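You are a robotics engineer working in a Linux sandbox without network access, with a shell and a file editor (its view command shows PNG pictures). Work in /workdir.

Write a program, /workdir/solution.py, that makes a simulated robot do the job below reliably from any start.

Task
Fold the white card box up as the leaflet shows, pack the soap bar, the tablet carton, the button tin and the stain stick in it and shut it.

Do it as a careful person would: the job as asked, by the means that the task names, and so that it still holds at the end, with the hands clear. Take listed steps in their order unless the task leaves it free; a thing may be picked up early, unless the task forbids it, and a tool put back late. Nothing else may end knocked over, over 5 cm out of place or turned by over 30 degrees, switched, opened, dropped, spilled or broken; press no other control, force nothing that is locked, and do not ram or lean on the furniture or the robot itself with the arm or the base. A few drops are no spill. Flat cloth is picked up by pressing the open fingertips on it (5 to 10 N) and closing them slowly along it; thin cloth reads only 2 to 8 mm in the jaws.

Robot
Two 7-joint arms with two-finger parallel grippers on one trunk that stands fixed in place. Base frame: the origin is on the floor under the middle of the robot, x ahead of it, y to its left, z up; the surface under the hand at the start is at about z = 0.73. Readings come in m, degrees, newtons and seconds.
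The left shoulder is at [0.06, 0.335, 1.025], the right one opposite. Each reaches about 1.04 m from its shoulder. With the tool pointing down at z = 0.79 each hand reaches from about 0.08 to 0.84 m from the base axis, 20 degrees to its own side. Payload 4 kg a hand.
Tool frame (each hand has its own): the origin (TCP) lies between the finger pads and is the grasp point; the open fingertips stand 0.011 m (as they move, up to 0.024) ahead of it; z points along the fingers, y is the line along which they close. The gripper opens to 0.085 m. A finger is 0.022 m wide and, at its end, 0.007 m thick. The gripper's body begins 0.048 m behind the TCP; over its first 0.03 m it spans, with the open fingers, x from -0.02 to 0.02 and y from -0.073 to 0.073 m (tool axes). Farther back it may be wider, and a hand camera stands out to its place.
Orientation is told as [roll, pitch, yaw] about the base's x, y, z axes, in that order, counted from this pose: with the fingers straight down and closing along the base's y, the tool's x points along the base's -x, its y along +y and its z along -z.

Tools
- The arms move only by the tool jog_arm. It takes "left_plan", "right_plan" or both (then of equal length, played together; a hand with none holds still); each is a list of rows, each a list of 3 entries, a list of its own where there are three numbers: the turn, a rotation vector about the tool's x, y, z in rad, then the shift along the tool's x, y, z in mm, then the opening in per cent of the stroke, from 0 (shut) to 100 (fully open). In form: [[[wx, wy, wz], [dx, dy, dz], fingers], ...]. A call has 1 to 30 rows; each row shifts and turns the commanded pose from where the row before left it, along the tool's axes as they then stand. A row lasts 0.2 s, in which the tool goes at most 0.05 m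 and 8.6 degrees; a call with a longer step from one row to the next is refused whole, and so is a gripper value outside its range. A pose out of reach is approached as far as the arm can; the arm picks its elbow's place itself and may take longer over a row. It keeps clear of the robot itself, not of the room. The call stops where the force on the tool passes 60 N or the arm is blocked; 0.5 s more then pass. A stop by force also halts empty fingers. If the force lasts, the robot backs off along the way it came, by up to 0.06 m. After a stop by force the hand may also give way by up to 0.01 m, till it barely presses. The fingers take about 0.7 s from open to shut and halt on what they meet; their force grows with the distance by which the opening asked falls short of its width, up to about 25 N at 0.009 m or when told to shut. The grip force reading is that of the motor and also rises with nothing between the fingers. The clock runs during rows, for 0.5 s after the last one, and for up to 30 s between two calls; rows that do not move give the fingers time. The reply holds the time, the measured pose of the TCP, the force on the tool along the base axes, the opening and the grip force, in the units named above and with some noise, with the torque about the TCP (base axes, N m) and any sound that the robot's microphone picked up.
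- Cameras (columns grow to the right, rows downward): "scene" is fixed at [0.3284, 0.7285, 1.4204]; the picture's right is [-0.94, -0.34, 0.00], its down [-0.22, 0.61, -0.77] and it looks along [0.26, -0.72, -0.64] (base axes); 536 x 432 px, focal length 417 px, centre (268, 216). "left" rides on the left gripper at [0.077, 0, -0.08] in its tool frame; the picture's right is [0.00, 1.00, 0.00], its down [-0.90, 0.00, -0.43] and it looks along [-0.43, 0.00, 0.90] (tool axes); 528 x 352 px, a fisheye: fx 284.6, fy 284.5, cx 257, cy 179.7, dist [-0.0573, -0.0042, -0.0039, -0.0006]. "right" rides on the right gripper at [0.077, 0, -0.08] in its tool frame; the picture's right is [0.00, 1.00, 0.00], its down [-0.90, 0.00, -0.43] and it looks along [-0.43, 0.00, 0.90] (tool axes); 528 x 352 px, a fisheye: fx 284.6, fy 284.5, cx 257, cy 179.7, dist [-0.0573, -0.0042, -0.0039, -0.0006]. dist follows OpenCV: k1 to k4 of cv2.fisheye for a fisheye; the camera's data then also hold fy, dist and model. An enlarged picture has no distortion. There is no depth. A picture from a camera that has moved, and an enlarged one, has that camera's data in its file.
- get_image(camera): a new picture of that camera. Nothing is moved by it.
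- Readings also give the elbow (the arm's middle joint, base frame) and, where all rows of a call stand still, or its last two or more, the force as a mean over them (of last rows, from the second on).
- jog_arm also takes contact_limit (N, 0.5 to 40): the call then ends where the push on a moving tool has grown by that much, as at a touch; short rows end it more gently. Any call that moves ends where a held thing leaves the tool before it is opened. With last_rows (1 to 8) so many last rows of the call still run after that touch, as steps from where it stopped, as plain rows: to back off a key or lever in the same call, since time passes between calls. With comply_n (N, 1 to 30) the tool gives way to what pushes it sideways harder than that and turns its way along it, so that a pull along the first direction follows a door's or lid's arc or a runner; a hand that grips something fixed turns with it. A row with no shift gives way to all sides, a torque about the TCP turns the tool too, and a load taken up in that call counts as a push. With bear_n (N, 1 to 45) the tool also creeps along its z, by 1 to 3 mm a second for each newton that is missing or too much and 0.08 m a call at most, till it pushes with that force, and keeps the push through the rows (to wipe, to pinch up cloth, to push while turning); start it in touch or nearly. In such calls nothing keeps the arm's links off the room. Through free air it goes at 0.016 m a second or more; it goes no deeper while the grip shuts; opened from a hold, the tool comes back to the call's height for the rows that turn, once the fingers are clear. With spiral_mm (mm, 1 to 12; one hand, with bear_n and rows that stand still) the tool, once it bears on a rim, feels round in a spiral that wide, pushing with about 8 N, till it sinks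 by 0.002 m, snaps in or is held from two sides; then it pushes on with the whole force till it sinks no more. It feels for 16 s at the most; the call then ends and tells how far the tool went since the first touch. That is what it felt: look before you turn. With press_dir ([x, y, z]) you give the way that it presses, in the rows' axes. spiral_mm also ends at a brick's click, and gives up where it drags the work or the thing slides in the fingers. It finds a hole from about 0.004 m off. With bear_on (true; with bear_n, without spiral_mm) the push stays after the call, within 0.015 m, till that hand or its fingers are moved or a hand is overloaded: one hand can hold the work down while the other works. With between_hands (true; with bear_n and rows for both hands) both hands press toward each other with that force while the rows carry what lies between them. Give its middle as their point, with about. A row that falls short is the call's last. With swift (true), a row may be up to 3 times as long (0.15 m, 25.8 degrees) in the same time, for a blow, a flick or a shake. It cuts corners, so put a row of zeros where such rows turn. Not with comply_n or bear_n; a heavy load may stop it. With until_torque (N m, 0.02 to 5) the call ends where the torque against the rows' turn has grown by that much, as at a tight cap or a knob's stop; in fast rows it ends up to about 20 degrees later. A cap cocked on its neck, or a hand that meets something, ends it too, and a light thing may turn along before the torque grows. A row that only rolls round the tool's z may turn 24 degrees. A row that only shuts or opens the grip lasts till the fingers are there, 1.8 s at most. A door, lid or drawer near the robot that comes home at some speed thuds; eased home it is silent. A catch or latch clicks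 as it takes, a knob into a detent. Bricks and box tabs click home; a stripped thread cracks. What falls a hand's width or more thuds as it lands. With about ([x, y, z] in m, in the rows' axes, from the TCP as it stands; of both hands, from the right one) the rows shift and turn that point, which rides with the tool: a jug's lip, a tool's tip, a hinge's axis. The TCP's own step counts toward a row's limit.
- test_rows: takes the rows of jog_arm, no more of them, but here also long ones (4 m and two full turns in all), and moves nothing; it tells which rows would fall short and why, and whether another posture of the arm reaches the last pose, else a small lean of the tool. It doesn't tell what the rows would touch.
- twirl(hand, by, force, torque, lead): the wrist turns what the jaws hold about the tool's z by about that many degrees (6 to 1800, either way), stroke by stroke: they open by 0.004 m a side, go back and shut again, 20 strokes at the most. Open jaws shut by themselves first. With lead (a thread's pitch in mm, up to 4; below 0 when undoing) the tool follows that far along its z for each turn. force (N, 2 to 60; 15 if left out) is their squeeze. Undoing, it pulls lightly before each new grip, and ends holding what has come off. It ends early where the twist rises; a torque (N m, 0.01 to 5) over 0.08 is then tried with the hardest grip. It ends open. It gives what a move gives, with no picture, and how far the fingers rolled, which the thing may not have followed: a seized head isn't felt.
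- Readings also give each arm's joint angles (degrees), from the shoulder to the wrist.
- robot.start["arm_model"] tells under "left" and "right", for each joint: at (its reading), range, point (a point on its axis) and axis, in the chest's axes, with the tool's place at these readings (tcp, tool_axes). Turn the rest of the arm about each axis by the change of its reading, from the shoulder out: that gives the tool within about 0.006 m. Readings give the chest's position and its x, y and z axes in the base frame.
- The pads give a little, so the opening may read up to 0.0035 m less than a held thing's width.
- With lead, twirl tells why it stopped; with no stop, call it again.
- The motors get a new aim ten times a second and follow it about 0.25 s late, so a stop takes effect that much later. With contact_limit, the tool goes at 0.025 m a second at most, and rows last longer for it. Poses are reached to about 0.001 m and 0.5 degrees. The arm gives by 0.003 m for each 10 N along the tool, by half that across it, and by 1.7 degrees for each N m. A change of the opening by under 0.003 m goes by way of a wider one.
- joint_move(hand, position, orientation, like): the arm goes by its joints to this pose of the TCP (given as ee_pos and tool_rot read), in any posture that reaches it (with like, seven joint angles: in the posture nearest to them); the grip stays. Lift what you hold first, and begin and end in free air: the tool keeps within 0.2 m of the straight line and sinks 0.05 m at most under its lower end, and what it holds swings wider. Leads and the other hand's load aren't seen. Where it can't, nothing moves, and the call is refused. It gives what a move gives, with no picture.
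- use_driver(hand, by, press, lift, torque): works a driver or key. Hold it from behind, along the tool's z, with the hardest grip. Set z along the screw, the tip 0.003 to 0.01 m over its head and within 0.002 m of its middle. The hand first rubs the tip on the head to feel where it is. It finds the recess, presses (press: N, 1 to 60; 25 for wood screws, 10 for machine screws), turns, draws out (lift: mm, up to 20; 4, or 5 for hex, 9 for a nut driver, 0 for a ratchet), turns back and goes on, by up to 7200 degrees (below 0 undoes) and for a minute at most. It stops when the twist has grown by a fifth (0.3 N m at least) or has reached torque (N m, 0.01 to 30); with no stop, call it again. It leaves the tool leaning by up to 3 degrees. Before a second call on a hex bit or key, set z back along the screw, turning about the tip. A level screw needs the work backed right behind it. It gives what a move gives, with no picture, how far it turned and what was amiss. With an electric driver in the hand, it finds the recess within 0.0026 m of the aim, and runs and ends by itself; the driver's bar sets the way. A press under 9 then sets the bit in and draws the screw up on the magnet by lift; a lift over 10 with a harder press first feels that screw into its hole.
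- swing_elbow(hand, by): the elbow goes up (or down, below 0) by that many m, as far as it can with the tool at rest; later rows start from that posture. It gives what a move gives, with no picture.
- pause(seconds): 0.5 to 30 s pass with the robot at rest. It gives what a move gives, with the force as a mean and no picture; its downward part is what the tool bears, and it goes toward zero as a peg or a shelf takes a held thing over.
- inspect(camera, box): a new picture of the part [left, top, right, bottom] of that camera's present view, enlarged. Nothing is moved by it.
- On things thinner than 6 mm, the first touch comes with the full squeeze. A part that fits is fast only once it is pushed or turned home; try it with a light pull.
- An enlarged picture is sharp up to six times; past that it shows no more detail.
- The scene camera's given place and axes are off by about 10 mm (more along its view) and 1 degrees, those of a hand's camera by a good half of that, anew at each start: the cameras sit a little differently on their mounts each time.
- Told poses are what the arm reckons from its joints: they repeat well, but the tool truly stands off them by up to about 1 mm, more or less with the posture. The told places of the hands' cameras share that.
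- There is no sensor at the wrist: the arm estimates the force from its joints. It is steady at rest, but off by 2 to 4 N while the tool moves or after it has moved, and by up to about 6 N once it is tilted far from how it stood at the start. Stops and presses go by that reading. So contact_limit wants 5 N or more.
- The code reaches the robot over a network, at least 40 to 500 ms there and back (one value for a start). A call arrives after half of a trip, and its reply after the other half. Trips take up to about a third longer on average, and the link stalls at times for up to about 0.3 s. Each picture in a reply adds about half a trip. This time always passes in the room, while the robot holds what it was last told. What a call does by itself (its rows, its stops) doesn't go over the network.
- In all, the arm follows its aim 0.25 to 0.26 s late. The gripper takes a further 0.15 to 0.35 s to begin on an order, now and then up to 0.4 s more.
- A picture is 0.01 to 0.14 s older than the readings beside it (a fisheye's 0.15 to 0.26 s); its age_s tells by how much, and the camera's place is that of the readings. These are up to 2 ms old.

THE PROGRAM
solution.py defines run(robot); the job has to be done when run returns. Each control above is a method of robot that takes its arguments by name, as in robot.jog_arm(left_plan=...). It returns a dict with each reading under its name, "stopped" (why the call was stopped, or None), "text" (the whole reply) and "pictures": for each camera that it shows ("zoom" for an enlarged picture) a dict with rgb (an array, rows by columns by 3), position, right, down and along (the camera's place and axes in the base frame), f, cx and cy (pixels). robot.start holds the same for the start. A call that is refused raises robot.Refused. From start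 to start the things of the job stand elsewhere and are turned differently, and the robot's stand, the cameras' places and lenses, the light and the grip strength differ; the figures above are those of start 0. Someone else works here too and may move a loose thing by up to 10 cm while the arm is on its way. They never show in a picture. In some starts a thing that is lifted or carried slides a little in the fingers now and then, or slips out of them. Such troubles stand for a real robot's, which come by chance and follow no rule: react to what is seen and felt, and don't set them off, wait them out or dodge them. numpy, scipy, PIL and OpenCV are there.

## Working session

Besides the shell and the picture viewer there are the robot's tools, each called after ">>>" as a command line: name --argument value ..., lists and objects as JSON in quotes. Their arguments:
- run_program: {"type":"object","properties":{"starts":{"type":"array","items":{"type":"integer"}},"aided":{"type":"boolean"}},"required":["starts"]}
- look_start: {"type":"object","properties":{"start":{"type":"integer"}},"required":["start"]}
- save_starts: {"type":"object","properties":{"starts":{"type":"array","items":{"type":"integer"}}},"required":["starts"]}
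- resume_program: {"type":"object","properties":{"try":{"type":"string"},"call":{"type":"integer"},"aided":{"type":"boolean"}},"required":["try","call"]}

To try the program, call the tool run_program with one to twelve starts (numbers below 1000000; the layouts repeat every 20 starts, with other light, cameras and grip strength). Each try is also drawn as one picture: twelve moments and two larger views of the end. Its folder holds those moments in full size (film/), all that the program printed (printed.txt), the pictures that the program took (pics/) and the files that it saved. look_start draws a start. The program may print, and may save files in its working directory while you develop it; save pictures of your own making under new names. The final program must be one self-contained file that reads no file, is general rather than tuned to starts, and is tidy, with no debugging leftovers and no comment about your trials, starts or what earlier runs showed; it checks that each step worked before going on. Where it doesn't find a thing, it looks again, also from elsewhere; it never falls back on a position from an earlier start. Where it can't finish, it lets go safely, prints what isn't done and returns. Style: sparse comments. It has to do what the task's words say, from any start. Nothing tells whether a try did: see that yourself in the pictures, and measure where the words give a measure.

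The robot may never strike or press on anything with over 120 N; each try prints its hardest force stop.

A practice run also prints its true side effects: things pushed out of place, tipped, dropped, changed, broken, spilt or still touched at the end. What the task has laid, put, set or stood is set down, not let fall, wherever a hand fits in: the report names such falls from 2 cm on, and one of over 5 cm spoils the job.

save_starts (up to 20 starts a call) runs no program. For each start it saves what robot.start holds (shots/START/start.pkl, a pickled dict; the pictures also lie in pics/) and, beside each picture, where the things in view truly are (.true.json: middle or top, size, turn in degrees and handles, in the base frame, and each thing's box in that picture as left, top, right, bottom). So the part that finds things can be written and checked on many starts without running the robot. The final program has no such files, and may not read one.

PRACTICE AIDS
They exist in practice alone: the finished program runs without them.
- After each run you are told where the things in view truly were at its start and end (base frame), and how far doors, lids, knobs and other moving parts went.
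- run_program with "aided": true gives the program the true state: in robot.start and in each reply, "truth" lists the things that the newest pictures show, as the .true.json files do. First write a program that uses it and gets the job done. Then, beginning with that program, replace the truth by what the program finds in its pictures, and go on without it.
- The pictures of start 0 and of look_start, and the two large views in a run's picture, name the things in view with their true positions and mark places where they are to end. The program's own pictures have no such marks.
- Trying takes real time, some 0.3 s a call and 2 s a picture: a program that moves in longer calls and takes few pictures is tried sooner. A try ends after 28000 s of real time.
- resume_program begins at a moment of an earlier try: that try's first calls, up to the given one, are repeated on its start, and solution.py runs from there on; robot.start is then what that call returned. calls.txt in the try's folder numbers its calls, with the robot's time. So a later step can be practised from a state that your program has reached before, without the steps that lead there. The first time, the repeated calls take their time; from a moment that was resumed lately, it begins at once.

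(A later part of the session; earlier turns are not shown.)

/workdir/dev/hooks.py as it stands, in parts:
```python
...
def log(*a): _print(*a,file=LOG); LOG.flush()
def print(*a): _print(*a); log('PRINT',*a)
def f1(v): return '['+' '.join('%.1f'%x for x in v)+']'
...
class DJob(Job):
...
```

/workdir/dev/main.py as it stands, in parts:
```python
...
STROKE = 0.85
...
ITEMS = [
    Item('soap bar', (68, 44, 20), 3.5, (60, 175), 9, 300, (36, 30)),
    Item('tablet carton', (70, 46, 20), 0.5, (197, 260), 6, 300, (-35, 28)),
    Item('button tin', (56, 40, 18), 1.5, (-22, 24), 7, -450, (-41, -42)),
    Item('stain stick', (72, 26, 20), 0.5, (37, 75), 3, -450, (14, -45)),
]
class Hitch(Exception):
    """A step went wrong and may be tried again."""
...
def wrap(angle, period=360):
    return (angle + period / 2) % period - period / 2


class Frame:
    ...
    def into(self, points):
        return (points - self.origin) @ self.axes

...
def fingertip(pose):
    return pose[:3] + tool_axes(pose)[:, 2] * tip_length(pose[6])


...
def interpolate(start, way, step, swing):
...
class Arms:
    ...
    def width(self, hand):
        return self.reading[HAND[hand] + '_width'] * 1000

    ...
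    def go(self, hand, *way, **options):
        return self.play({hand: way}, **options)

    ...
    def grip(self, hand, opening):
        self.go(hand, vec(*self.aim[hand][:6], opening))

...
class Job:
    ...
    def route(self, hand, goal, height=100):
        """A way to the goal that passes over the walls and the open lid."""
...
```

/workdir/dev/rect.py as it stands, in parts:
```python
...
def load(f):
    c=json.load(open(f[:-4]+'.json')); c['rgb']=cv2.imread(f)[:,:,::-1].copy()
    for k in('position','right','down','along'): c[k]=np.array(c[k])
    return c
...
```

```bash
cd /workdir; grep -v '^     #' runs/020_start301/log.txt | sed -n 42,82p | cut -c1-260; echo ------; grep -v '^     #' runs/020_start315/log.txt | sed -n 40,75p | cut -c1-260; ls runs/020_start301
```

```text
     fw 96 (0.91) true 96
  #199 t=416 look sup 0.89 moved [0.9 -0.0 -0.0] err [1.5 1.5 0.0 -0.2] wt=83 bw=51 lid=3 nw=97 nsbe=93 fw=96 fsbe=93
     nw 96 (0.88) true 97
  #219 t=453 look sup 0.93 moved [-0.2 1.3 0.2] err [1.2 0.9 0.0 0.1] wt=84 iw=95 flap=63 nw=97 nsbe=93 fw=96
     bw 32 (0.90) true 51?
STEP packing the soap bar #219
     soap bar [181.0 274.9] yaw 150 floor 0 score 0.69 err [-0.7 0.0 -0.9]
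     soap bar [181.4 275.3] yaw 151 floor 0 score 0.98 err [-0.3 0.5 0.3]
   !! #226 ['stopped in row 9 (left hand): the held thing left the tool; the commanded pose is now the measured one']
PRINT packing the soap bar: stopped in row 9 (left hand): the held thing left the tool; the commanded pose is now the measured one
  #230 t=472 look sup 0.94 moved [0.0 -0.1 0.1] err [1.3 0.7 0.0 0.1] wt=84 iw=95 flap=63 nw=97 nsbe=93 fw=96
     soap bar [160.1 237.1] yaw 142 floor 0 score 0.84 err [-0.8 1.2 -1.2]
     soap bar [161.0 235.8] yaw 143 floor 0 score 0.96 err [0.2 -0.0 -0.1]
   !! #237 ['stopped in row 4 (left hand): the held thing left the tool; the commanded pose is now the measured one']
PRINT packing the soap bar: stopped in row 4 (left hand): the held thing left the tool; the commanded pose is now the measured one
  #241 t=492 look sup 0.94 moved [-0.1 0.2 0.0] err [1.1 0.9 0.0 0.2] wt=84 iw=95 flap=63 nw=97 nsbe=93 fw=96
     soap bar [161.1 237.8] yaw 143 floor 0 score 0.79 err [-1.1 1.2 -0.9]
     soap bar [162.4 236.3] yaw 144 floor 0 score 0.98 err [0.2 -0.2 0.1]
  #253 t=516 look sup 0.95 moved [0.2 0.5 0.1] err [1.3 1.4 0.0 0.2] wt=84 iw=95 flap=63 nw=97 nsbe=93 fw=96
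     soap bar [38.7 31.1] yaw 92 floor 3 score 0.96 err [0.2 1.7 0.7]
STEP packing the tablet carton #253
     tablet carton [-50.9 328.8] yaw 93 floor 0 score 0.94 err [-0.9 1.9 1.2]
     tablet carton [-50.5 326.0] yaw 92 floor 0 score 0.95 err [-0.4 -0.9 -0.0]
   !! #261 ["stopped in row 15 (left hand): the force on the tool changed by as much as was asked; the commanded pose now lies on the row's line, as far along as the tool got"]
  #265 t=539 look sup 0.93 moved [0.1 -0.7 -0.1] err [1.4 0.7 0.0 0.1] wt=84 iw=95 flap=63 nw=97 nsbe=93 fw=96
     tablet carton [-31.6 29.9] yaw 92 floor 3 score 0.96 err [0.2 0.9 0.8]
STEP packing the button tin #265
     button tin [145.6 -403.3] yaw 164 floor 0 score 0.86 err [-0.4 -0.2 -1.2]
     button tin [145.3 -402.7] yaw 164 floor 0 score 0.70 err [-0.8 0.5 -1.2]
   !! #276 ["stopped in row 15 (right hand): the force on the tool changed by as much as was asked; the commanded pose now lies on the row's line, as far along as the tool got"]
  #281 t=573 look sup 0.94 moved [0.0 0.2 0.0] err [1.4 0.9 0.0 0.1] wt=84 iw=95 flap=63 nw=97 nsbe=93 fw=96
     button tin [-39.9 -41.2] yaw 91 floor 3 score 0.94 err [0.8 0.6 0.9]
STEP packing the stain stick #281
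     stain stick [48.2 -506.6] yaw 94 floor 0 score 0.84 err [0.9 -0.4 -0.4]
     stain stick [48.8 -505.2] yaw 94 floor 0 score 0.80 err [1.3 1.0 -0.1]
  #297 t=606 look sup 0.92 moved [0.3 0.4 0.0] err [1.7 1.3 0.0 0.1] wt=84 iw=95 flap=63 nw=97 nsbe=93 fw=96
     stain stick [17.1 -43.5] yaw 90 floor 3 score 0.81 err [2.2 2.7 -0.1]
STEP shutting the box #297
     lid 90 (0.87) true 92
PRINT The box is folded, packed and shut.
------
     bw 31 (0.94) true 51?
STEP packing the soap bar #186
     soap bar [-186.3 229.3] yaw -1 floor 0 score 0.92 err [0.4 1.1 -0.1]
     soap bar [-185.9 227.0] yaw -1 floor 0 score 0.98 err [0.7 -1.2 -0.2]
   !! #193 ['stopped in row 12 (left hand): the held thing left the tool; the commanded pose is now the measured one']
PRINT packing the soap bar: stopped in row 12 (left hand): the held thing left the tool; the commanded pose is now the measured one
  #197 t=416 look sup 0.97 moved [0.0 -0.2 0.1] err [1.0 0.0 0.1 -0.4] flap=63 nw=97 fw=99
     soap bar [-116.9 165.3] yaw 28 floor 0 score 0.97 err [-0.9 0.1 -0.6]
     soap bar [-117.8 164.2] yaw 28 floor 0 score 0.98 err [-1.9 -0.9 -0.5]
  #215 t=448 look sup 0.98 moved [-0.3 -0.2 0.0] err [0.7 -0.1 0.1 -0.4] flap=63 nw=97 fw=99
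     soap bar [36.7 32.3] yaw 90 floor 3 score 0.91 err [1.1 -0.7 0.1]
STEP packing the tablet carton #215
     tablet carton [-51.6 331.5] yaw 129 floor 0 score 0.87 err [2.0 3.5 -0.4]
     tablet carton [-52.1 326.5] yaw 129 floor 0 score 0.98 err [1.3 -1.5 -0.6]
   !! #223 ["stopped in row 15 (left hand): the force on the tool changed by as much as was asked; the commanded pose now lies on the row's line, as far along as the tool got"]
  #227 t=474 look sup 0.98 moved [0.3 0.1 0.0] err [1.0 -0.0 0.1 -0.3] flap=63 nw=97 fw=99
     tablet carton [-34.3 31.2] yaw 90 floor 3 score 0.95 err [1.4 1.0 -0.6]
STEP packing the button tin #227
     button tin [111.4 -362.8] yaw 12 floor 0 score 0.90 err [-1.1 -1.3 -1.1]
     button tin [109.1 -361.4] yaw 12 floor 0 score 0.91 err [-3.4 0.1 -1.0]
   !! #238 ["stopped in row 15 (right hand): the force on the tool changed by as much as was asked; the commanded pose now lies on the row's line, as far along as the tool got"]
  #243 t=509 look sup 0.97 moved [-0.1 0.0 -0.1] err [0.9 0.0 0.1 -0.4] flap=63 nw=97 fw=99
     button tin [-38.9 -39.1] yaw 91 floor 3 score 0.94 err [0.1 0.9 1.1]
STEP packing the stain stick #243
     stain stick [-122.0 -438.2] yaw 114 floor 0 score 0.82 err [-3.8 -2.1 -1.0]
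     stain stick [-119.6 -434.3] yaw 115 floor 0 score 0.96 err [-1.3 1.8 -0.2]
PRINT packing the stain stick: the fingers did not get it
  #254 t=526 look sup 0.96 moved [0.2 -0.1 -0.0] err [1.1 -0.1 0.1 -0.4] flap=63 nw=97 fw=99
     stain stick [-55.3 -458.6] yaw 112 floor 0 score 0.84 err [-3.4 -4.2 -1.1]
     stain stick [-53.1 -453.3] yaw 113 floor 0 score 0.95 err [-1.1 1.0 0.1]
  #268 t=556 look sup 0.96 moved [0.1 0.2 0.1] err [1.2 0.1 0.1 -0.3] flap=63 nw=97 fw=99
     stain stick [15.0 -45.1] yaw 89 floor 3 score 0.79 err [1.1 0.7 -0.9]
STEP shutting the box #268
     lid 90 (0.99) true 93
PRINT The box is folded, packed and shut.
calls.txt
film
film.png
log.txt
mark_finding_the_blank.json
mark_folding_the_ears_in.json
mark_folding_the_far_side_up.json
mark_folding_the_lid_its_wings_and_its_flap.json
mark_folding_the_near_side_up.json
mark_locking_the_front_wall.json
mark_packing_the_button_tin.json
mark_packing_the_soap_bar.json
mark_packing_the_stain_stick.json
mark_packing_the_tablet_carton.json
mark_shutting_the_box.json
pics
printed.txt
solution.py
v003.pkl
v006.pkl
v008.pkl
v013.pkl
v015.pkl
v018.pkl
v020.pkl
v024.pkl
v028.pkl
v040.pkl
v044.pkl
v056.pkl
v060.pkl
v072.pkl
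v082.pkl
v094.pkl
v143.pkl
v169.pkl
v173.pkl
v192.pkl
v199.pkl
v219.pkl
v221.pkl
v230.pkl
v232.pkl
v241.pkl
v243.pkl
v253.pkl
v255.pkl
v265.pkl
v268.pkl
v270.pkl
v281.pkl
v284.pkl
v286.pkl
v297.pkl
v314.pkl
```

```bash
cd /workdir; grep -n -E '#(22[0-9]|23[0-9]|24[0-9]) ' runs/020_start301/log.txt | cut -c1-250; echo; cat runs/020_start301/printed.txt | tail -20 | cut -c1-400
```

```text
233:     #220 hover l[181.1 276.3 65.9] e[0.0 1.3 0.9] F[-0.1 1.8 -1.7] w58.8 wt=84 iw=95 flap=63 nw=97 fw=96
235:     #222 pick l[182.3 275.0 33.9] e[0.9 -0.3 1.9] F[-0.4 0.7 1.0] w59.2 wt=84 iw=95 bw=32 flap=63 nw=97 fw=96
236:     #223 pick l[182.4 275.2 9.2] e[1.0 -0.1 1.3] F[1.2 1.1 2.5] w58.8 wt=84 iw=95 bw=32 flap=63 nw=97 fw=96
237:     #224 grip l[182.5 275.4 4.4] e[1.0 0.1 1.8] F[1.2 -0.2 3.9] w43.9 wt=84 iw=95 bw=32 flap=63 nw=97 fw=96
238:     #225 put_in l[181.8 275.9 23.9] e[0.3 0.5 1.3] F[1.7 1.2 -0.9] w43.9 wt=84 iw=95 bw=32 flap=63 nw=97 fw=96
239:   !! #226 ['stopped in row 9 (left hand): the held thing left the tool; the commanded pose is now the measured one']
240:     #226 travel l[90.7 120.4 75.9] e[0.0 0.0 0.0] F[1.1 -1.0 -1.3] w0.0 wt=84 iw=95 flap=63 fsbe=93
242:     #227 withdraw l[92.0 123.8 185.8] e[1.1 3.3 -0.1] F[1.6 1.0 0.4] w0.0 wt=84 iw=95 flap=63 nw=97 fw=96 fsbe=93
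243:     #228 withdraw r[-30.9 -411.5 200.4] e[0.7 0.4 0.5] F[-0.8 1.0 -0.1] w0.0 wt=84 iw=95 flap=63 nw=97 fw=96 fsbe=93
244:     #229 photograph l[-51.4 -23.8 261.3] e[2.2 1.1 -0.9] F[0.5 1.8 -1.4] w0.0 wt=84 iw=95 bw=32 flap=63 nw=97 nsbe=93 fw=96
245:  #230 t=472 look sup 0.94 moved [0.0 -0.1 0.1] err [1.3 0.7 0.0 0.1] wt=84 iw=95 flap=63 nw=97 nsbe=93 fw=96
247:     #231 hover l[158.6 240.2 86.0] e[-1.7 2.9 1.0] F[1.4 1.7 1.3] w59.2 wt=84 iw=95 flap=63 nw=97 fw=96
249:     #233 pick l[161.2 237.5 33.3] e[0.1 1.5 1.3] F[0.6 2.0 0.2] w59.2 wt=84 iw=95 flap=63 nw=97 fw=96 fsbe=93
250:     #234 pick l[160.5 237.3 8.3] e[-0.6 1.3 0.4] F[1.2 0.9 -0.3] w59.2 wt=84 iw=95 flap=63 nw=97 fw=96 fsbe=93
251:     #235 grip l[160.6 237.4 3.5] e[-0.5 1.3 0.9] F[1.0 1.2 -0.3] w43.9 wt=84 iw=95 flap=63 nw=97 fw=96 fsbe=93
252:     #236 put_in l[160.7 237.4 23.7] e[-0.4 1.3 1.1] F[0.2 1.6 -1.6] w43.9 wt=84 iw=95 flap=63 nw=97 fw=96 fsbe=93
253:   !! #237 ['stopped in row 4 (left hand): the held thing left the tool; the commanded pose is now the measured one']
254:     #237 travel l[154.1 226.0 78.6] e[0.0 0.0 0.0] F[1.5 -0.3 0.7] w0.0 wt=84 iw=95 flap=63 nw=97 fw=96 fsbe=93
256:     #238 withdraw l[154.8 230.0 188.2] e[0.5 3.9 -0.4] F[-0.1 2.8 -0.2] w0.0 wt=84 iw=95 flap=63 nw=97 fw=96
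257:     #239 withdraw r[-31.9 -411.4 200.0] e[-0.3 0.3 -0.1] F[-0.3 -0.1 0.6] w0.0 wt=84 iw=95 flap=63 nw=97 fw=96
258:     #240 photograph l[-50.8 -24.4 259.6] e[2.8 0.5 -2.6] F[0.6 2.1 0.3] w0.0 wt=84 iw=95 bw=32 flap=63 nw=97 nsbe=93 fw=96
259:  #241 t=492 look sup 0.94 moved [-0.1 0.2 0.0] err [1.1 0.9 0.0 0.2] wt=84 iw=95 flap=63 nw=97 nsbe=93 fw=96
261:     #242 hover l[159.0 241.8 105.9] e[-2.3 3.7 0.9] F[1.7 1.7 -0.4] w58.8 wt=84 iw=95 flap=63 nw=97 fw=96
263:     #244 pick l[162.5 237.4 33.1] e[0.1 1.0 1.1] F[0.5 1.7 1.2] w58.8 wt=84 iw=95 flap=63 nw=97 fw=96 fsbe=93
264:     #245 pick l[162.1 238.4 7.8] e[-0.3 1.9 -0.1] F[1.2 1.8 0.5] w58.8 wt=84 iw=95 flap=63 nw=97 fw=96 fsbe=93
265:     #246 grip l[162.0 238.2 3.4] e[-0.4 1.7 0.8] F[1.1 0.6 0.7] w43.9 wt=84 iw=95 flap=63 nw=97 fw=96 fsbe=93
266:     #247 put_in l[162.2 238.4 23.0] e[-0.2 1.9 0.4] F[1.4 1.7 -1.3] w43.9 wt=84 iw=95 flap=63 nw=97 fw=96 fsbe=93
267:     #248 travel l[37.9 30.6 76.5] e[1.8 0.5 -0.5] F[3.1 3.9 -0.4] w43.9 wt=84 iw=95 bw=32 flap=63 fsbe=93
268:     #249 put_in l[38.2 30.4 6.2] e[2.1 0.4 2.2] F[0.2 2.1 6.3] w43.9 wt=84 iw=95 bw=32 nsbe=93 fsbe=93

packing the soap bar: stopped in row 9 (left hand): the held thing left the tool; the commanded pose is now the measured one
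packing the soap bar: stopped in row 4 (left hand): the held thing left the tool; the commanded pose is now the measured one
The box is folded, packed and shut.
```

```bash
cd /workdir; grep -n -E '#(18[6-9]|19[0-9]|24[3-9]|25[0-5]) ' runs/020_start315/log.txt | cut -c1-250; cat dev/mk.sh
```

```text
196:  #186 t=394 look sup 0.97 moved [0.6 0.5 -0.3] err [0.9 0.2 0.1 -0.4] flap=63 nw=97 fw=99
200:     #187 hover l[-187.7 228.6 64.9] e[-1.3 -0.7 -0.1] F[2.6 -1.1 0.8] w58.8 flap=63 nw=97 fw=99
202:     #189 pick l[-186.7 227.8 32.4] e[-0.7 0.8 0.4] F[1.2 -2.5 -0.1] w58.8 flap=63 nw=97 fw=99
203:     #190 pick l[-186.8 227.0 8.4] e[-0.9 -0.0 -0.5] F[1.5 -1.8 -0.3] w58.8 flap=63 nw=97 fw=99
204:     #191 grip l[-187.2 227.1 3.5] e[-0.8 0.1 -0.1] F[1.5 -1.6 -0.7] w44.0 flap=63 nw=97 fw=99
205:     #192 put_in l[-187.1 227.2 24.1] e[-0.7 0.2 0.5] F[1.2 -2.2 1.0] w44.0 flap=63 nw=97 fw=99
206:   !! #193 ['stopped in row 12 (left hand): the held thing left the tool; the commanded pose is now the measured one']
207:     #193 travel l[-36.5 93.5 77.9] e[0.0 0.0 0.0] F[1.1 -2.4 0.2] w0.0 flap=63
209:     #194 withdraw l[-37.1 94.9 187.8] e[-0.6 1.4 -0.1] F[0.7 -1.9 -0.5] w0.0 flap=63 nw=97
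210:     #195 withdraw r[-27.7 -410.4 200.1] e[0.0 1.1 0.2] F[1.1 -1.0 -0.8] w0.0 flap=63
211:     #196 photograph l[-54.4 -23.7 261.8] e[-0.7 1.3 -0.4] F[1.7 0.2 0.4] w0.0 flap=63 nw=97 fw=99
212:  #197 t=416 look sup 0.97 moved [0.0 -0.2 0.1] err [1.0 0.0 0.1 -0.4] flap=63 nw=97 fw=99
213:     #198 photograph l[0.0 227.3 232.7] e[0.2 1.0 0.5] F[1.2 -0.9 -1.2] w0.0 flap=63 nw=97 fw=99
263:  #243 t=509 look sup 0.97 moved [-0.1 0.0 -0.1] err [0.9 0.0 0.1 -0.4] flap=63 nw=97 fw=99
267:     #244 travel l[-30.2 300.8 170.1] e[-0.1 0.8 0.1] F[0.6 -1.5 -0.4] w0.0 flap=63 nw=97 fw=99
268:     #245 hover r[-122.7 -438.5 65.8] e[-0.6 -0.4 0.8] F[1.2 -0.4 -1.7] w41.1 flap=63 nw=97 fw=99
270:     #247 pick r[-120.0 -433.8 31.6] e[-0.3 0.4 -0.4] F[0.0 -1.7 -1.4] w41.1 flap=63 nw=97 fw=99
271:     #248 pick r[-120.4 -434.0 6.2] e[-0.7 0.2 -0.4] F[2.1 -0.2 -0.3] w41.1 flap=63 nw=97 fw=99
272:     #249 grip r[-120.3 -434.0 4.5] e[-0.6 0.2 -0.2] F[2.3 0.4 -0.9] w0.0 flap=63 nw=97 fw=99
274:     #250 withdraw l[-29.3 300.1 200.4] e[0.7 0.0 0.4] F[2.1 -2.1 0.4] w0.0 flap=63 nw=97 fw=99
275:     #251 withdraw r[-119.4 -433.6 115.9] e[0.3 0.6 1.2] F[2.4 -0.4 -1.1] w0.0 flap=63 nw=97 fw=99
276:     #252 travel r[-30.1 -408.8 170.4] e[0.0 1.2 0.4] F[0.4 -0.8 -0.9] w0.0 bw=32 flap=63 nw=97 fw=99
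277:     #253 photograph l[-53.2 -24.7 262.1] e[0.5 0.2 -0.1] F[0.0 -0.9 -0.1] w0.0 flap=63 nw=97 fw=99
278:  #254 t=526 look sup 0.96 moved [0.2 -0.1 -0.0] err [1.1 -0.1 0.1 -0.4] flap=63 nw=97 fw=99
280:     #255 travel l[-29.2 300.5 170.6] e[0.8 0.4 0.6] F[0.0 -1.0 0.2] w0.0 bw=32 flap=63 nw=97 fw=99
#!/bin/bash
cd /workdir; cat dev/main.py "$@" > solution.py; python3 -c "import ast;ast.parse(open('/workdir/solution.py').read())"
```

```bash
cd /workdir; grep -h -l "left the tool" runs/*/log.txt; grep -A1 '!!.*left the tool' runs/*/log.txt | cut -c1-200; ls runs | tail -50 | tr '\n' ' '
```

```text
runs/018_start116/log.txt
runs/020_start301/log.txt
runs/020_start315/log.txt
runs/018_start116/log.txt:   !! #266 ['stopped in row 2 (right hand): the held thing left the tool; the commanded pose is now the measured one']
runs/018_start116/log.txt-     #266 put_in r[87.0 -531.9 15.8] e[0.0 0.0 0.0] F[0.6 -0.8 1.1] w26.4 wt=86 iw=93 flap=64
--
runs/020_start301/log.txt:   !! #226 ['stopped in row 9 (left hand): the held thing left the tool; the commanded pose is now the measured one']
runs/020_start301/log.txt-     #226 travel l[90.7 120.4 75.9] e[0.0 0.0 0.0] F[1.1 -1.0 -1.3] w0.0 wt=84 iw=95 flap=63 fsbe=93
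--
runs/020_start301/log.txt:   !! #237 ['stopped in row 4 (left hand): the held thing left the tool; the commanded pose is now the measured one']
runs/020_start301/log.txt-     #237 travel l[154.1 226.0 78.6] e[0.0 0.0 0.0] F[1.5 -0.3 0.7] w0.0 wt=84 iw=95 flap=63 nw=97 fw=96 fsbe=93
--
runs/020_start315/log.txt:   !! #193 ['stopped in row 12 (left hand): the held thing left the tool; the commanded pose is now the measured one']
runs/020_start315/log.txt-     #193 travel l[-36.5 93.5 77.9] e[0.0 0.0 0.0] F[1.1 -2.4 0.2] w0.0 flap=63
009_start8 009_start9 010_start8 010_start9 011_start1 011_start19 011_start8 012_start1 012_start19 013_start19 013_start8 014_start19 014_start8 015_start19 016_start11 016_start19 017_start19 018_start100 018_start101 018_start102 018_start105 018_start106 018_start109 018_start110 018_start113 018_start115 018_start116 018_start118 018_start119 019_start200 019_start203 019_start204 019_start207 019_start208 019_start211 019_start212 019_start214 019_start216 019_start217 020_start301 020_start302 020_start305 020_start306 020_start309 020_start310 020_start313 020_start315 020_start316 020_start318 020_start319 
```

View /workdir/runs/020_start301/film.png

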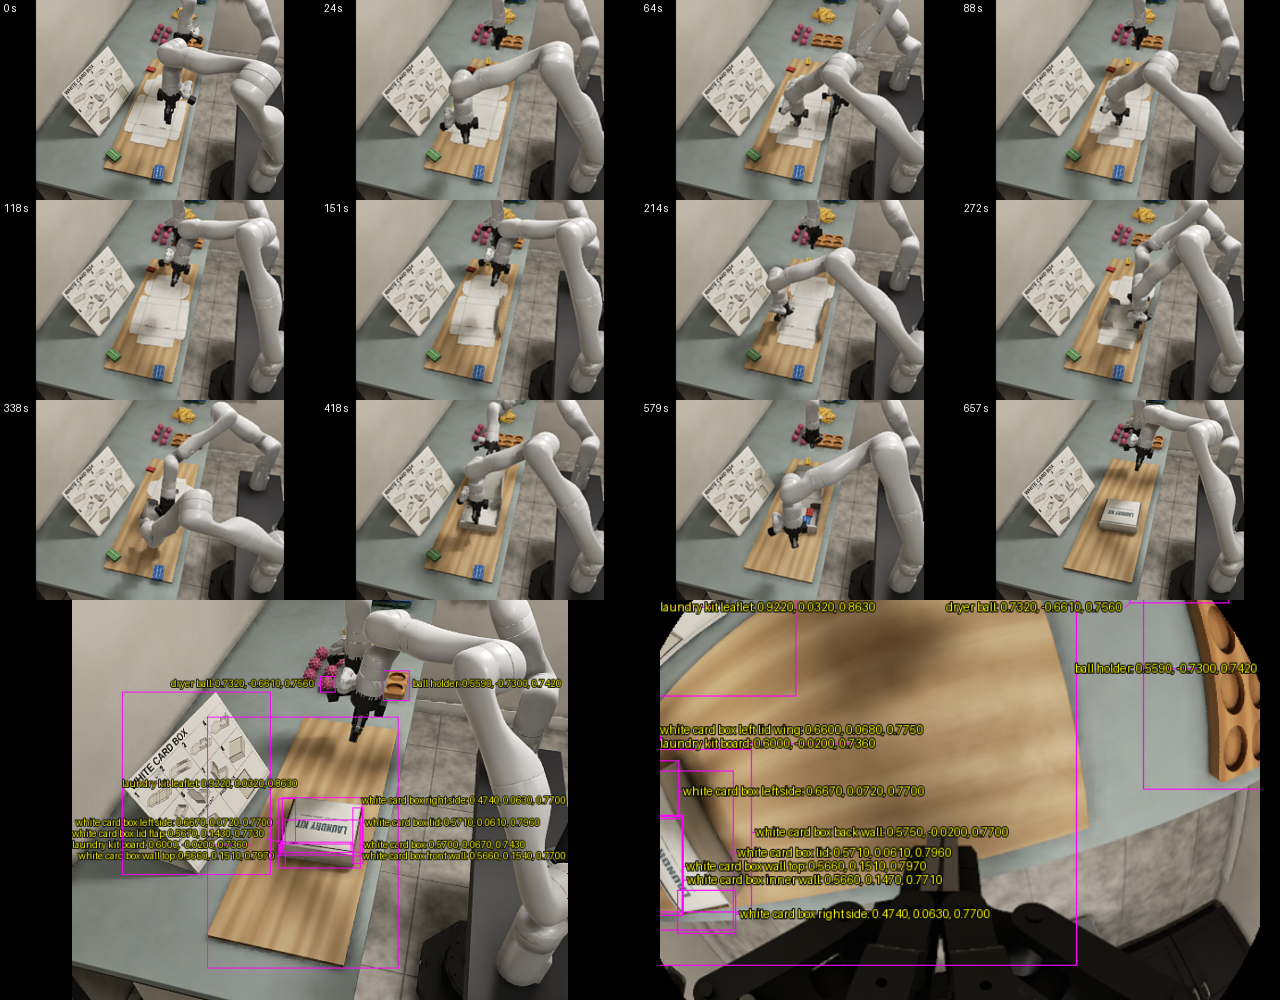

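```bash
cd /workdir; grep -H "^PRINT" runs/01[89]_*/log.txt runs/020_*/log.txt | grep -v "folded, packed" | cut -c1-170; echo; cat dev/hooks.py; cat dev/trace.py; cat dev/rs.sh
```

```text
runs/018_start100/log.txt:PRINT Stopped: folding the near side up did not work. Not done: folding the near side up; folding the far side up; folding the ears in; locking 
runs/018_start101/log.txt:PRINT packing the soap bar: it is no longer where it was seen
runs/018_start101/log.txt:PRINT packing the soap bar: it is no longer where it was seen
runs/018_start101/log.txt:PRINT packing the soap bar: it is no longer where it was seen
runs/018_start101/log.txt:PRINT packing the soap bar: it is no longer where it was seen
runs/018_start101/log.txt:PRINT packing the soap bar: it is no longer where it was seen
runs/018_start102/log.txt:PRINT packing the stain stick: it is no longer where it was seen
runs/018_start102/log.txt:PRINT packing the stain stick: it is no longer where it was seen
runs/018_start102/log.txt:PRINT packing the stain stick: it is no longer where it was seen
runs/018_start102/log.txt:PRINT packing the stain stick: it is no longer where it was seen
runs/018_start102/log.txt:PRINT packing the stain stick: it is no longer where it was seen
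runs/018_start102/log.txt:PRINT packing the stain stick: it is no longer where it was seen
runs/018_start102/log.txt:PRINT Stopped: packing the stain stick did not work. Not done: packing the stain stick; shutting the box.
runs/018_start105/log.txt:PRINT packing the stain stick: it is not to be seen
runs/018_start105/log.txt:PRINT packing the stain stick: it is not to be seen
runs/018_start105/log.txt:PRINT packing the stain stick: it is not to be seen
runs/018_start105/log.txt:PRINT packing the stain stick: it is not to be seen
runs/018_start105/log.txt:PRINT packing the stain stick: it is not to be seen
runs/018_start105/log.txt:PRINT packing the stain stick: it is not to be seen
runs/018_start105/log.txt:PRINT Stopped: packing the stain stick did not work. Not done: packing the stain stick; shutting the box.
runs/018_start106/log.txt:PRINT packing the stain stick: it is not to be seen
runs/018_start106/log.txt:PRINT packing the stain stick: it is not to be seen
runs/018_start106/log.txt:PRINT packing the stain stick: it is not to be seen
runs/018_start106/log.txt:PRINT packing the stain stick: it is not to be seen
runs/018_start106/log.txt:PRINT packing the stain stick: it is not to be seen
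runs/018_start106/log.txt:PRINT packing the stain stick: it is not to be seen
runs/018_start106/log.txt:PRINT Stopped: packing the stain stick did not work. Not done: packing the stain stick; shutting the box.
runs/018_start109/log.txt:PRINT packing the soap bar: it is no longer where it was seen
runs/018_start109/log.txt:PRINT packing the soap bar: it is no longer where it was seen
runs/018_start109/log.txt:PRINT packing the soap bar: it is no longer where it was seen
runs/018_start109/log.txt:PRINT packing the soap bar: it is no longer where it was seen
runs/018_start109/log.txt:PRINT packing the soap bar: it is no longer where it was seen
runs/018_start109/log.txt:PRINT packing the soap bar: it is no longer where it was seen
runs/018_start109/log.txt:PRINT Stopped: packing the soap bar did not work. Not done: packing the soap bar; packing the tablet carton; packing the button tin; packing the
runs/018_start110/log.txt:PRINT packing the stain stick: it is no longer where it was seen
runs/018_start110/log.txt:PRINT packing the stain stick: it is no longer where it was seen
runs/018_start110/log.txt:PRINT packing the stain stick: it is no longer where it was seen
runs/018_start110/log.txt:PRINT packing the stain stick: it is no longer where it was seen
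runs/018_start110/log.txt:PRINT packing the stain stick: it is no longer where it was seen
runs/018_start110/log.txt:PRINT packing the stain stick: it is no longer where it was seen
runs/018_start110/log.txt:PRINT Stopped: packing the stain stick did not work. Not done: packing the stain stick; shutting the box.
runs/018_start115/log.txt:PRINT packing the soap bar: it is no longer where it was seen
runs/018_start115/log.txt:PRINT packing the soap bar: it is no longer where it was seen
runs/018_start115/log.txt:PRINT packing the soap bar: it is no longer where it was seen
runs/018_start115/log.txt:PRINT packing the soap bar: it is no longer where it was seen
runs/018_start115/log.txt:PRINT packing the soap bar: it is no longer where it was seen
runs/018_start115/log.txt:PRINT Stopped: packing the soap bar did not work. Not done: packing the soap bar; packing the tablet carton; packing the button tin; packing the
runs/018_start116/log.txt:PRINT packing the soap bar: it is no longer where it was seen
runs/018_start116/log.txt:PRINT packing the soap bar: it is no longer where it was seen
runs/018_start116/log.txt:PRINT packing the soap bar: it is no longer where it was seen
runs/018_start116/log.txt:PRINT packing the soap bar: it is no longer where it was seen
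runs/018_start116/log.txt:PRINT packing the tablet carton: it is no longer where it was seen
runs/018_start116/log.txt:PRINT packing the tablet carton: it is no longer where it was seen
runs/018_start116/log.txt:PRINT packing the tablet carton: it is no longer where it was seen
runs/018_start116/log.txt:PRINT packing the button tin: stopped in row 2 (right hand): the held thing left the tool; the commanded pose is now the measured one
runs/018_start116/log.txt:PRINT packing the stain stick: it is no longer where it was seen
runs/018_start116/log.txt:PRINT packing the stain stick: it is no longer where it was seen
runs/018_start116/log.txt:PRINT packing the stain stick: it is no longer where it was seen
runs/018_start116/log.txt:PRINT packing the stain stick: it is no longer where it was seen
runs/018_start116/log.txt:PRINT packing the stain stick: it is no longer where it was seen
runs/018_start116/log.txt:PRINT packing the stain stick: it is no longer where it was seen
runs/018_start116/log.txt:PRINT Stopped: packing the stain stick did not work. Not done: packing the stain stick; shutting the box.
runs/018_start119/log.txt:PRINT packing the stain stick: it is not to be seen
runs/018_start119/log.txt:PRINT packing the stain stick: it is not to be seen
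runs/018_start119/log.txt:PRINT packing the stain stick: it is not to be seen
runs/018_start119/log.txt:PRINT packing the stain stick: it is not to be seen
runs/018_start119/log.txt:PRINT packing the stain stick: it is not to be seen
runs/018_start119/log.txt:PRINT packing the stain stick: it is not to be seen
runs/018_start119/log.txt:PRINT Stopped: packing the stain stick did not work. Not done: packing the stain stick; shutting the box.
runs/019_start216/log.txt:PRINT packing the button tin: the fingers did not get it
runs/019_start216/log.txt:PRINT packing the button tin: the fingers did not get it
runs/019_start216/log.txt:PRINT packing the button tin: the fingers did not get it
runs/019_start216/log.txt:PRINT packing the button tin: stopped in row 1 (right hand): the force on the tool passed its limit at 60 N (the readings are from after the sto
runs/019_start216/log.txt:PRINT shutting the box: a wing caught on a wall
runs/019_start216/log.txt:PRINT shutting the box: a wing caught on a wall
runs/019_start216/log.txt:PRINT shutting the box: a wing caught on a wall
runs/019_start216/log.txt:PRINT Stopped: shutting the box did not work. Not done: shutting the box.
runs/020_start301/log.txt:PRINT packing the soap bar: stopped in row 9 (left hand): the held thing left the tool; the commanded pose is now the measured one
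runs/020_start301/log.txt:PRINT packing the soap bar: stopped in row 4 (left hand): the held thing left the tool; the commanded pose is now the measured one
runs/020_start315/log.txt:PRINT packing the soap bar: stopped in row 12 (left hand): the held thing left the tool; the commanded pose is now the measured one
runs/020_start315/log.txt:PRINT packing the stain stick: the fingers did not get it



# ================= development hooks
import json, pickle, time, traceback
LOG=open('log.txt','w')
_print=print
def log(*a): _print(*a,file=LOG); LOG.flush()
def print(*a): _print(*a); log('PRINT',*a)
def f1(v): return '['+' '.join('%.1f'%x for x in v)+']'
TN={n:'white card box '+n.replace('near','right').replace('far','left').replace('side front','front').replace('side back','back').replace('wing','lid wing').replace('flap','lid flap') for n in PANELS if n!='base'}
SHORT={n:''.join(w[0] for w in n.split()) if ' ' in n else n for n in TN}; SHORT['front wall']='FW'
class DArms(Arms):
    n=0; T={}; seen=set()
    def call(s,control,**k):
        r=Arms.call(s,control,**k); s.n+=1
        s.seen={t['name'] for t in r.get('truth',[])}
        for t in r.get('truth',[]): s.T[t['name']]=t
        extra=[l for l in r['text'].split('\n') if not any(l.startswith(x) for x in('time_s','left_','right_','chest','truth','stops so far')) and 'joints allow' not in l and control!='get_image']
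        if extra: log('   !! #%d'%s.n,str(extra)[:260])
        return r
    def play(s,ways,**k):
        try: return Arms.play(s,ways,**k)
        finally:
            if 'TRACE' in globals():
                log('     #%d'%s.n,sys._getframe(1+(sys._getframe(1).f_code.co_name in('go','grip'))).f_code.co_name,*['%s%s e%s F%s w%.1f'%(HAND[h][0],f1(s.job.tip(h)),f1((s.measured(h)-s.aim[h])[:3]),f1(s.reading[HAND[h]+'_contact_force']),s.width(h)) for h in ways],s.job.true_angles())
import sys
Job0=Job
class DJob(Job):
    def __init__(s,robot):
        Job0.__init__(s,robot); s.arms=DArms(robot); s.arms.job=s; s.data=[]
    def true_angles(s): return ' '.join('%s=%.0f'%(SHORT[n],s.arms.T[t]['now']) for n,t in TN.items() if t in s.arms.seen and abs(s.arms.T[t]['now'])>.5 and abs(s.arms.T[t]['now']-90)>2.5)
    def true_box(s):
        t=s.arms.T.get('white card box')
        if not t or 'white card box' not in s.arms.seen: return None
        yaw=wrap(t['yaw']-180); a=s.arms.T.get(TN['flap'])
        if a and TN['flap'] in s.arms.seen and abs(a['centre'][2]-.743)<.003:
            d=np.subtract(t['centre'],a['centre']); yaw=-np.degrees(np.arctan2(d[0],d[1]))
        return Frame([t['centre'][0]*1000,t['centre'][1]*1000,742],yaw)
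    def snapshot(s,hand):
        v=Job0.snapshot(s,hand); f=sys._getframe(1); who=f.f_code.co_name
        while who=='photograph': f=f.f_back; who=f.f_code.co_name
        pickle.dump(dict(hand=hand,picture=v.picture,mount=v.mount.copy(),box=(s.box.origin.copy(),s.box.yaw),board=s.board and (s.board.origin,s.board.yaw),angles=dict(s.angles),white=dict(s.white),T={k:s.arms.T[k] for k in s.arms.seen},who=who,step=s.step,marks=list(s.landmarks())),open('v%03d.pkl'%s.arms.n,'wb'))
        return v
    def report(s,tag,old=None):
        t=s.true_box(); sup=s.view.support(s.box,s.edges(s.view,s.landmarks()))
        log('  #%d t=%.0f %s sup %.2f'%(s.arms.n,s.arms.reading['time_s'],tag,sup),'moved %s'%f1([*old.into(s.box.origin)[:2],s.box.yaw-old.yaw]) if old else '','err %s'%f1([*(s.box.origin-t.origin),s.box.yaw-t.yaw]) if t else '',s.true_angles())
        if t and 'CHEAT' in globals() and np.linalg.norm((s.box.origin-t.origin)[:2])>3.5: log('  CHEAT pose'); s.box=t
    def look(s,clear=True):
        fresh=s.viewed_at!=s.arms.moves; old=s.box
        try: v=Job0.look(s,clear)
        except GiveUp:
            if 'CHEAT' not in globals(): raise
            log('  CHEAT lost'); v=s.view=s.photograph(LEFT,(0,-90 if clear else 0),390,180,clear); s.viewed_at=s.arms.moves; s.box=s.true_box() or s.box
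        if fresh: s.report('look',old)
        return v
    def calibrate(s,views):
        Job0.calibrate(s,views); s.view=views[-1]; t=s.true_box()
        log('  mounts',*map(f1,s.mounts.values()),'sup',' '.join('%.2f'%v.support(s.box,s.edges(v,PANELS)) for v in views),'board',f1([*s.box.into(s.board.origin),s.board.yaw-s.box.yaw]),'z %.1f'%s.box.origin[2]); s.report('calibrated')
    def measure(s,name,low,high,also=()):
        a=Job0.measure(s,name,low,high,also); t=s.arms.T.get(TN[name])
        log('     %s %.0f (%.2f)'%(SHORT[name],a,s.view.support(s.box,s.edges(s.view,[name,*also]))),'true %.0f%s'%(t['now'],'' if TN[name] in s.arms.seen else '?') if t else '')
        if t and 'CHEAT' in globals() and abs(a-t['now'])>4 and (TN[name] in s.arms.seen or a<-80 or abs(a-t['now'])>15): log('  CHEAT angle'); a=s.angles[name]=t['now']
        return a
    def spot(s,view,item,expected=None):
        f=Job0.spot(s,view,item,expected); t=s.arms.T.get(item.name) if item.name in s.arms.seen else None
        if f:
            e=' err %s'%f1([*(s.box.out((*f.centre,0))-np.multiply(t['centre'],1000))[:2],wrap(f.yaw+s.box.yaw-t['yaw'],180)]) if t else ''
            log('     %s %s yaw %.0f floor %d score %.2f%s'%(item.name,f1(f.centre),f.yaw,f.floor,f.score,e))
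        return f
    def tabs_home(s): return Job0.tabs_home(s)
    def attempt(s,what,*a):
        s.step=what; key=what.replace(',','').replace(' ','_')
        if 'RESUME' in globals() and not hasattr(s,'resumed'):
            if key!=RESUME['key']: return
            m=RESUME; s.resumed=1; s.box=Frame(*m['box']); s.board=m['board'] and Frame(*m['board']); s.angles=m['angles']; s.creased=set(m['wings']); s.arms.clicks=m['clicks']; s.arms.n=m['n']
            for h in HAND: s.mounts[h][:]=m['mounts'][str(h)]; s.white[h]=np.array(m['white'].get(str(h),[1,1,1])); s.arms.aim[h]=np.array(m['aim'][str(h)])
        J=lambda d:{h:np.asarray(v).tolist() for h,v in d.items()}
        json.dump(dict(key=key,n=s.arms.n,box=[s.box.origin.tolist(),s.box.yaw],board=s.board and [s.board.origin.tolist(),s.board.yaw],angles=J(s.angles),wings=list(s.creased),clicks=s.arms.clicks,mounts=J(s.mounts),white=J(s.white),aim=J(s.arms.aim)),open('mark_%s.json'%key,'w'))
        if 'LOCAL' in globals(): s.arms.robot.save(key)
        log('STEP',what,'#%d'%s.arms.n)
        if globals().get('UNTIL')==key: raise GiveUp('until')
        Job0.attempt(s,what,*a)
Job=DJob
_run=run
def run(robot):
    if not hasattr(robot,'Refused'): robot.Refused=type('R',(Exception,),{})
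    try: _run(robot)
    except Exception: log(traceback.format_exc()); raise
TRACE=1
#!/bin/bash
# rs.sh run_dir mark-prefix files...
cd /workdir; f=$(ls runs/$1/mark_$2*.json | head -1); shift 2
{ cat dev/main.py "$@"; echo "RESUME=json.loads('''$(cat $f)''')"; } > solution.py
python3 -c "import json;print('call',json.load(open('$f'))['n'])"
```

```bash
cd /workdir; cat > dev/slip.py <<'EOF'
# synthetic slips: SLIPS={item name:[box-frame y at which it is let go,...]}
class SJob(DJob):
    def put_in(s,item):
        s.item=item; return DJob.put_in(s,item)
    def travel(s,hand,goal,height=100,**o):
        todo=SLIPS.get(getattr(s,'item',ITEMS[0]).name)
        if s.carrying==hand and todo:
            y=todo.pop(0); a=s.arms
            rows=interpolate(a.aim[hand],s.route(hand,goal,height),5,3)
            tips=s.box.into(np.array([fingertip(p) for p in rows])); top=np.argmax(tips[:,2]>70)
            k=top+np.argmin(abs(tips[top:,1]-y)); w=a.width(hand)
            a.go(hand,*interpolate(a.aim[hand],rows[6:k:7]+[rows[k]],50,9)); a.grip(hand,(w+14)/STROKE); a.grip(hand,0)
            log('SLIP',s.item.name,f1(tips[k]),'yaw %.0f'%(rows[k][3]-s.box.yaw))
            raise Hitch('synthetic slip')
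        return DJob.travel(s,hand,goal,height,**o)
    def seek(s,item):
        f=DJob.seek(s,item); t=s.arms.T.get(item.name)
        if t and s.retries: log('     TRUE',f1(s.box.into(np.multiply(t['centre'],1000))),'yaw %.0f'%wrap(t['yaw']-s.box.yaw,180),t.get('size'),{k:v for k,v in t.items() if k not in('name','centre','yaw','size','box')},item.name in s.arms.seen)
        return f
Job=SJob
EOF
echo "SLIPS={'soap bar':[125,85],'tablet carton':[100,70],'button tin':[-200],'stain stick':[-275]}" > dev/slips1.py
dev/rs.sh 020_start302 packing_the_soap dev/hooks.py dev/trace.py dev/slip.py dev/slips1.py; python3 - <<'EOF'
import pickle,glob
v=pickle.load(open(sorted(glob.glob('/workdir/runs/020_start302/v*.pkl'))[-3],'rb'))
for k,t in v['T'].items():
    if 'card box' not in k: print(t)
EOF
```

```text
call 186
{'name': 'stain stick', 'centre': [0.591, -0.34, 0.752], 'size': [0.072, 0.026, 0.02], 'yaw': -172.0, 'tilt': 0, 'foot_top_z': [0.742, 0.762]}
{'name': 'button tin', 'centre': [0.453, 0.115, 0.754], 'size': [0.056, 0.04, 0.018], 'yaw': -89.0, 'tilt': 0, 'foot_top_z': [0.745, 0.763]}
{'name': 'soap bar', 'centre': [0.527, 0.191, 0.755], 'size': [0.068, 0.044, 0.02], 'yaw': -88.0, 'tilt': 0, 'foot_top_z': [0.745, 0.765]}
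{'name': 'tablet carton', 'centre': [0.456, 0.186, 0.755], 'size': [0.07, 0.046, 0.02], 'yaw': -89.0, 'tilt': 0, 'foot_top_z': [0.745, 0.765]}
{'name': 'dryer ball', 'centre': [0.71, -0.602, 0.756], 'size': [0.054, 0.055, 0.052], 'yaw': -35.0, 'tilt': 4, 'foot_top_z': [0.727, 0.784]}
```

>>> resume_program --try "020_start302" --call 186 --aided true

```text
start 302: the program ran to its end; ended at 748 s after 198 calls; force stops 0; side effects: kit tablets was dropped, not set down; tablet carton was let fall 6 cm into its place; picture: runs/021_start302/film.png
truly, at the start (base frame, m): white card box middle [0.499, 0.145, 0.743], turned -180.0 degrees; soap bar middle [0.49, 0.459, 0.752], turned -67.0 degrees; white card box inside top [0.499, 0.143, 0.745], turned -180.0 degrees; tablet carton middle [0.349, 0.353, 0.752], turned -48.0 degrees; button tin middle [0.493, -0.251, 0.751], turned -135.0 degrees; stain stick middle [0.59, -0.34, 0.752], turned -172.0 degrees; white card box lid flap middle [0.501, -0.18, 0.743], turned to 0.0 degrees (shut 90.0, open 0.0); white card box lid middle [0.501, -0.077, 0.743], turned to 0.0 degrees (shut 90.0, open 0.0); white card box left lid wing middle [0.613, -0.079, 0.743], turned to 0.0 degrees (shut 90.0, open 0.0); white card box right lid wing middle [0.388, -0.081, 0.743], turned to 0.0 degrees (shut 90.0, open 0.0); white card box front wall middle [0.498, 0.258, 0.743], turned to -0.0 degrees (shut 90.0, open 0.0); white card box wall top middle [0.498, 0.288, 0.743], turned to -0.0 degrees (shut 90.0, open 0.0); white card box inner wall middle [0.498, 0.317, 0.743], turned to -0.0 degrees (shut 90.0, open 0.0); white card box back wall middle [0.5, 0.031, 0.743], turned to -0.0 degrees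 (shut 90.0, open 0.0); white card box right front ear middle [0.375, 0.256, 0.743], turned to -0.0 degrees (shut 90.0, open 0.0); white card box left back ear middle [0.623, 0.033, 0.743], turned to 0.0 degrees (shut 90.0, open 0.0)
truly, at the end (base frame, m): white card box middle [0.501, 0.128, 0.743], turned -176.0 degrees; soap bar middle [0.536, 0.16, 0.755], turned -87.0 degrees; white card box inside top [0.501, 0.126, 0.745], turned -176.0 degrees; tablet carton middle [0.456, 0.123, 0.755], turned -83.0 degrees; button tin middle [0.461, 0.071, 0.766], turned -83.0 degrees; stain stick middle [0.519, 0.083, 0.758], turned -86.0 degrees; white card box lid flap middle [0.521, -0.185, 0.763], turned to 61.9 degrees (shut 90.0, open 0.0); white card box right lid wing middle [0.425, -0.102, 0.764], turned to 94.4 degrees (shut 90.0, open 0.0); white card box right back ear middle [0.44, 0.035, 0.769], turned to 79.2 degrees (shut 90.0, open 0.0); white card box lid middle [0.515, -0.093, 0.744], turned to -0.5 degrees (shut 90.0, open 0.0); white card box back wall middle [0.508, 0.015, 0.744], turned to 0.4 degrees (shut 90.0, open 0.0); white card box left back ear middle [0.573, 0.05, 0.77], turned to 91.9 degrees (shut 90.0, open 0.0); white card box left lid wing middle [0.606, -0.091, 0.764], turned to 91.7 degrees (shut 90.0, open 0.0); white card box right side middle [0.405, 0.122, 0.77], turned to 91.4 degrees (shut 90.0, open 0.0); laundry kit board middle [0.5, 0.073, 0.736], turned -90.0 degrees; white card box left side middle [0.597, 0.134, 0.77], turned to 90.2 degrees (shut 90.0, open 0.0)
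truly, parts that move: white card box lid flap turns from 90 (shut) to 0 (open) degrees: 0 at the start, -1.4 to 117.9 on the way, 61.9 at the end; white card box lid turns from 90 (shut) to 0 (open) degrees: 0 at the start, -3.8 to 7.8 on the way, -0.5 at the end; white card box left lid wing turns from 90 (shut) to 0 (open) degrees: 0 at the start, 0 to 162.6 on the way, 91.7 at the end; white card box right lid wing turns from 90 (shut) to 0 (open) degrees: 0 at the start, 0 to 161 on the way, 94.4 at the end; white card box front wall turns from 90 (shut) to 0 (open) degrees: -0 at the start, -0.2 to 90.5 on the way, 89.5 at the end; white card box wall top turns from 90 (shut) to 0 (open) degrees: -0 at the start, -0 to 97.6 on the way, 87.3 at the end; white card box inner wall turns from 90 (shut) to 0 (open) degrees: -0 at the start, -0 to 109.3 on the way, 91.9 at the end; white card box back wall turns from 90 (shut) to 0 (open) degrees: -0 at the start, -0.2 to 51.9 on the way, 0.4 at the end
packing the soap bar: synthetic slip
packing the soap bar: synthetic slip
packing the tablet carton: synthetic slip
packing the tablet carton: synthetic slip
packing the button tin: synthetic slip
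packing the stain stick: synthetic slip
packing the stain stick: the fingers did not get it
packing the stain stick: it is no longer where it was seen
The box is folded, packed and shut.
```

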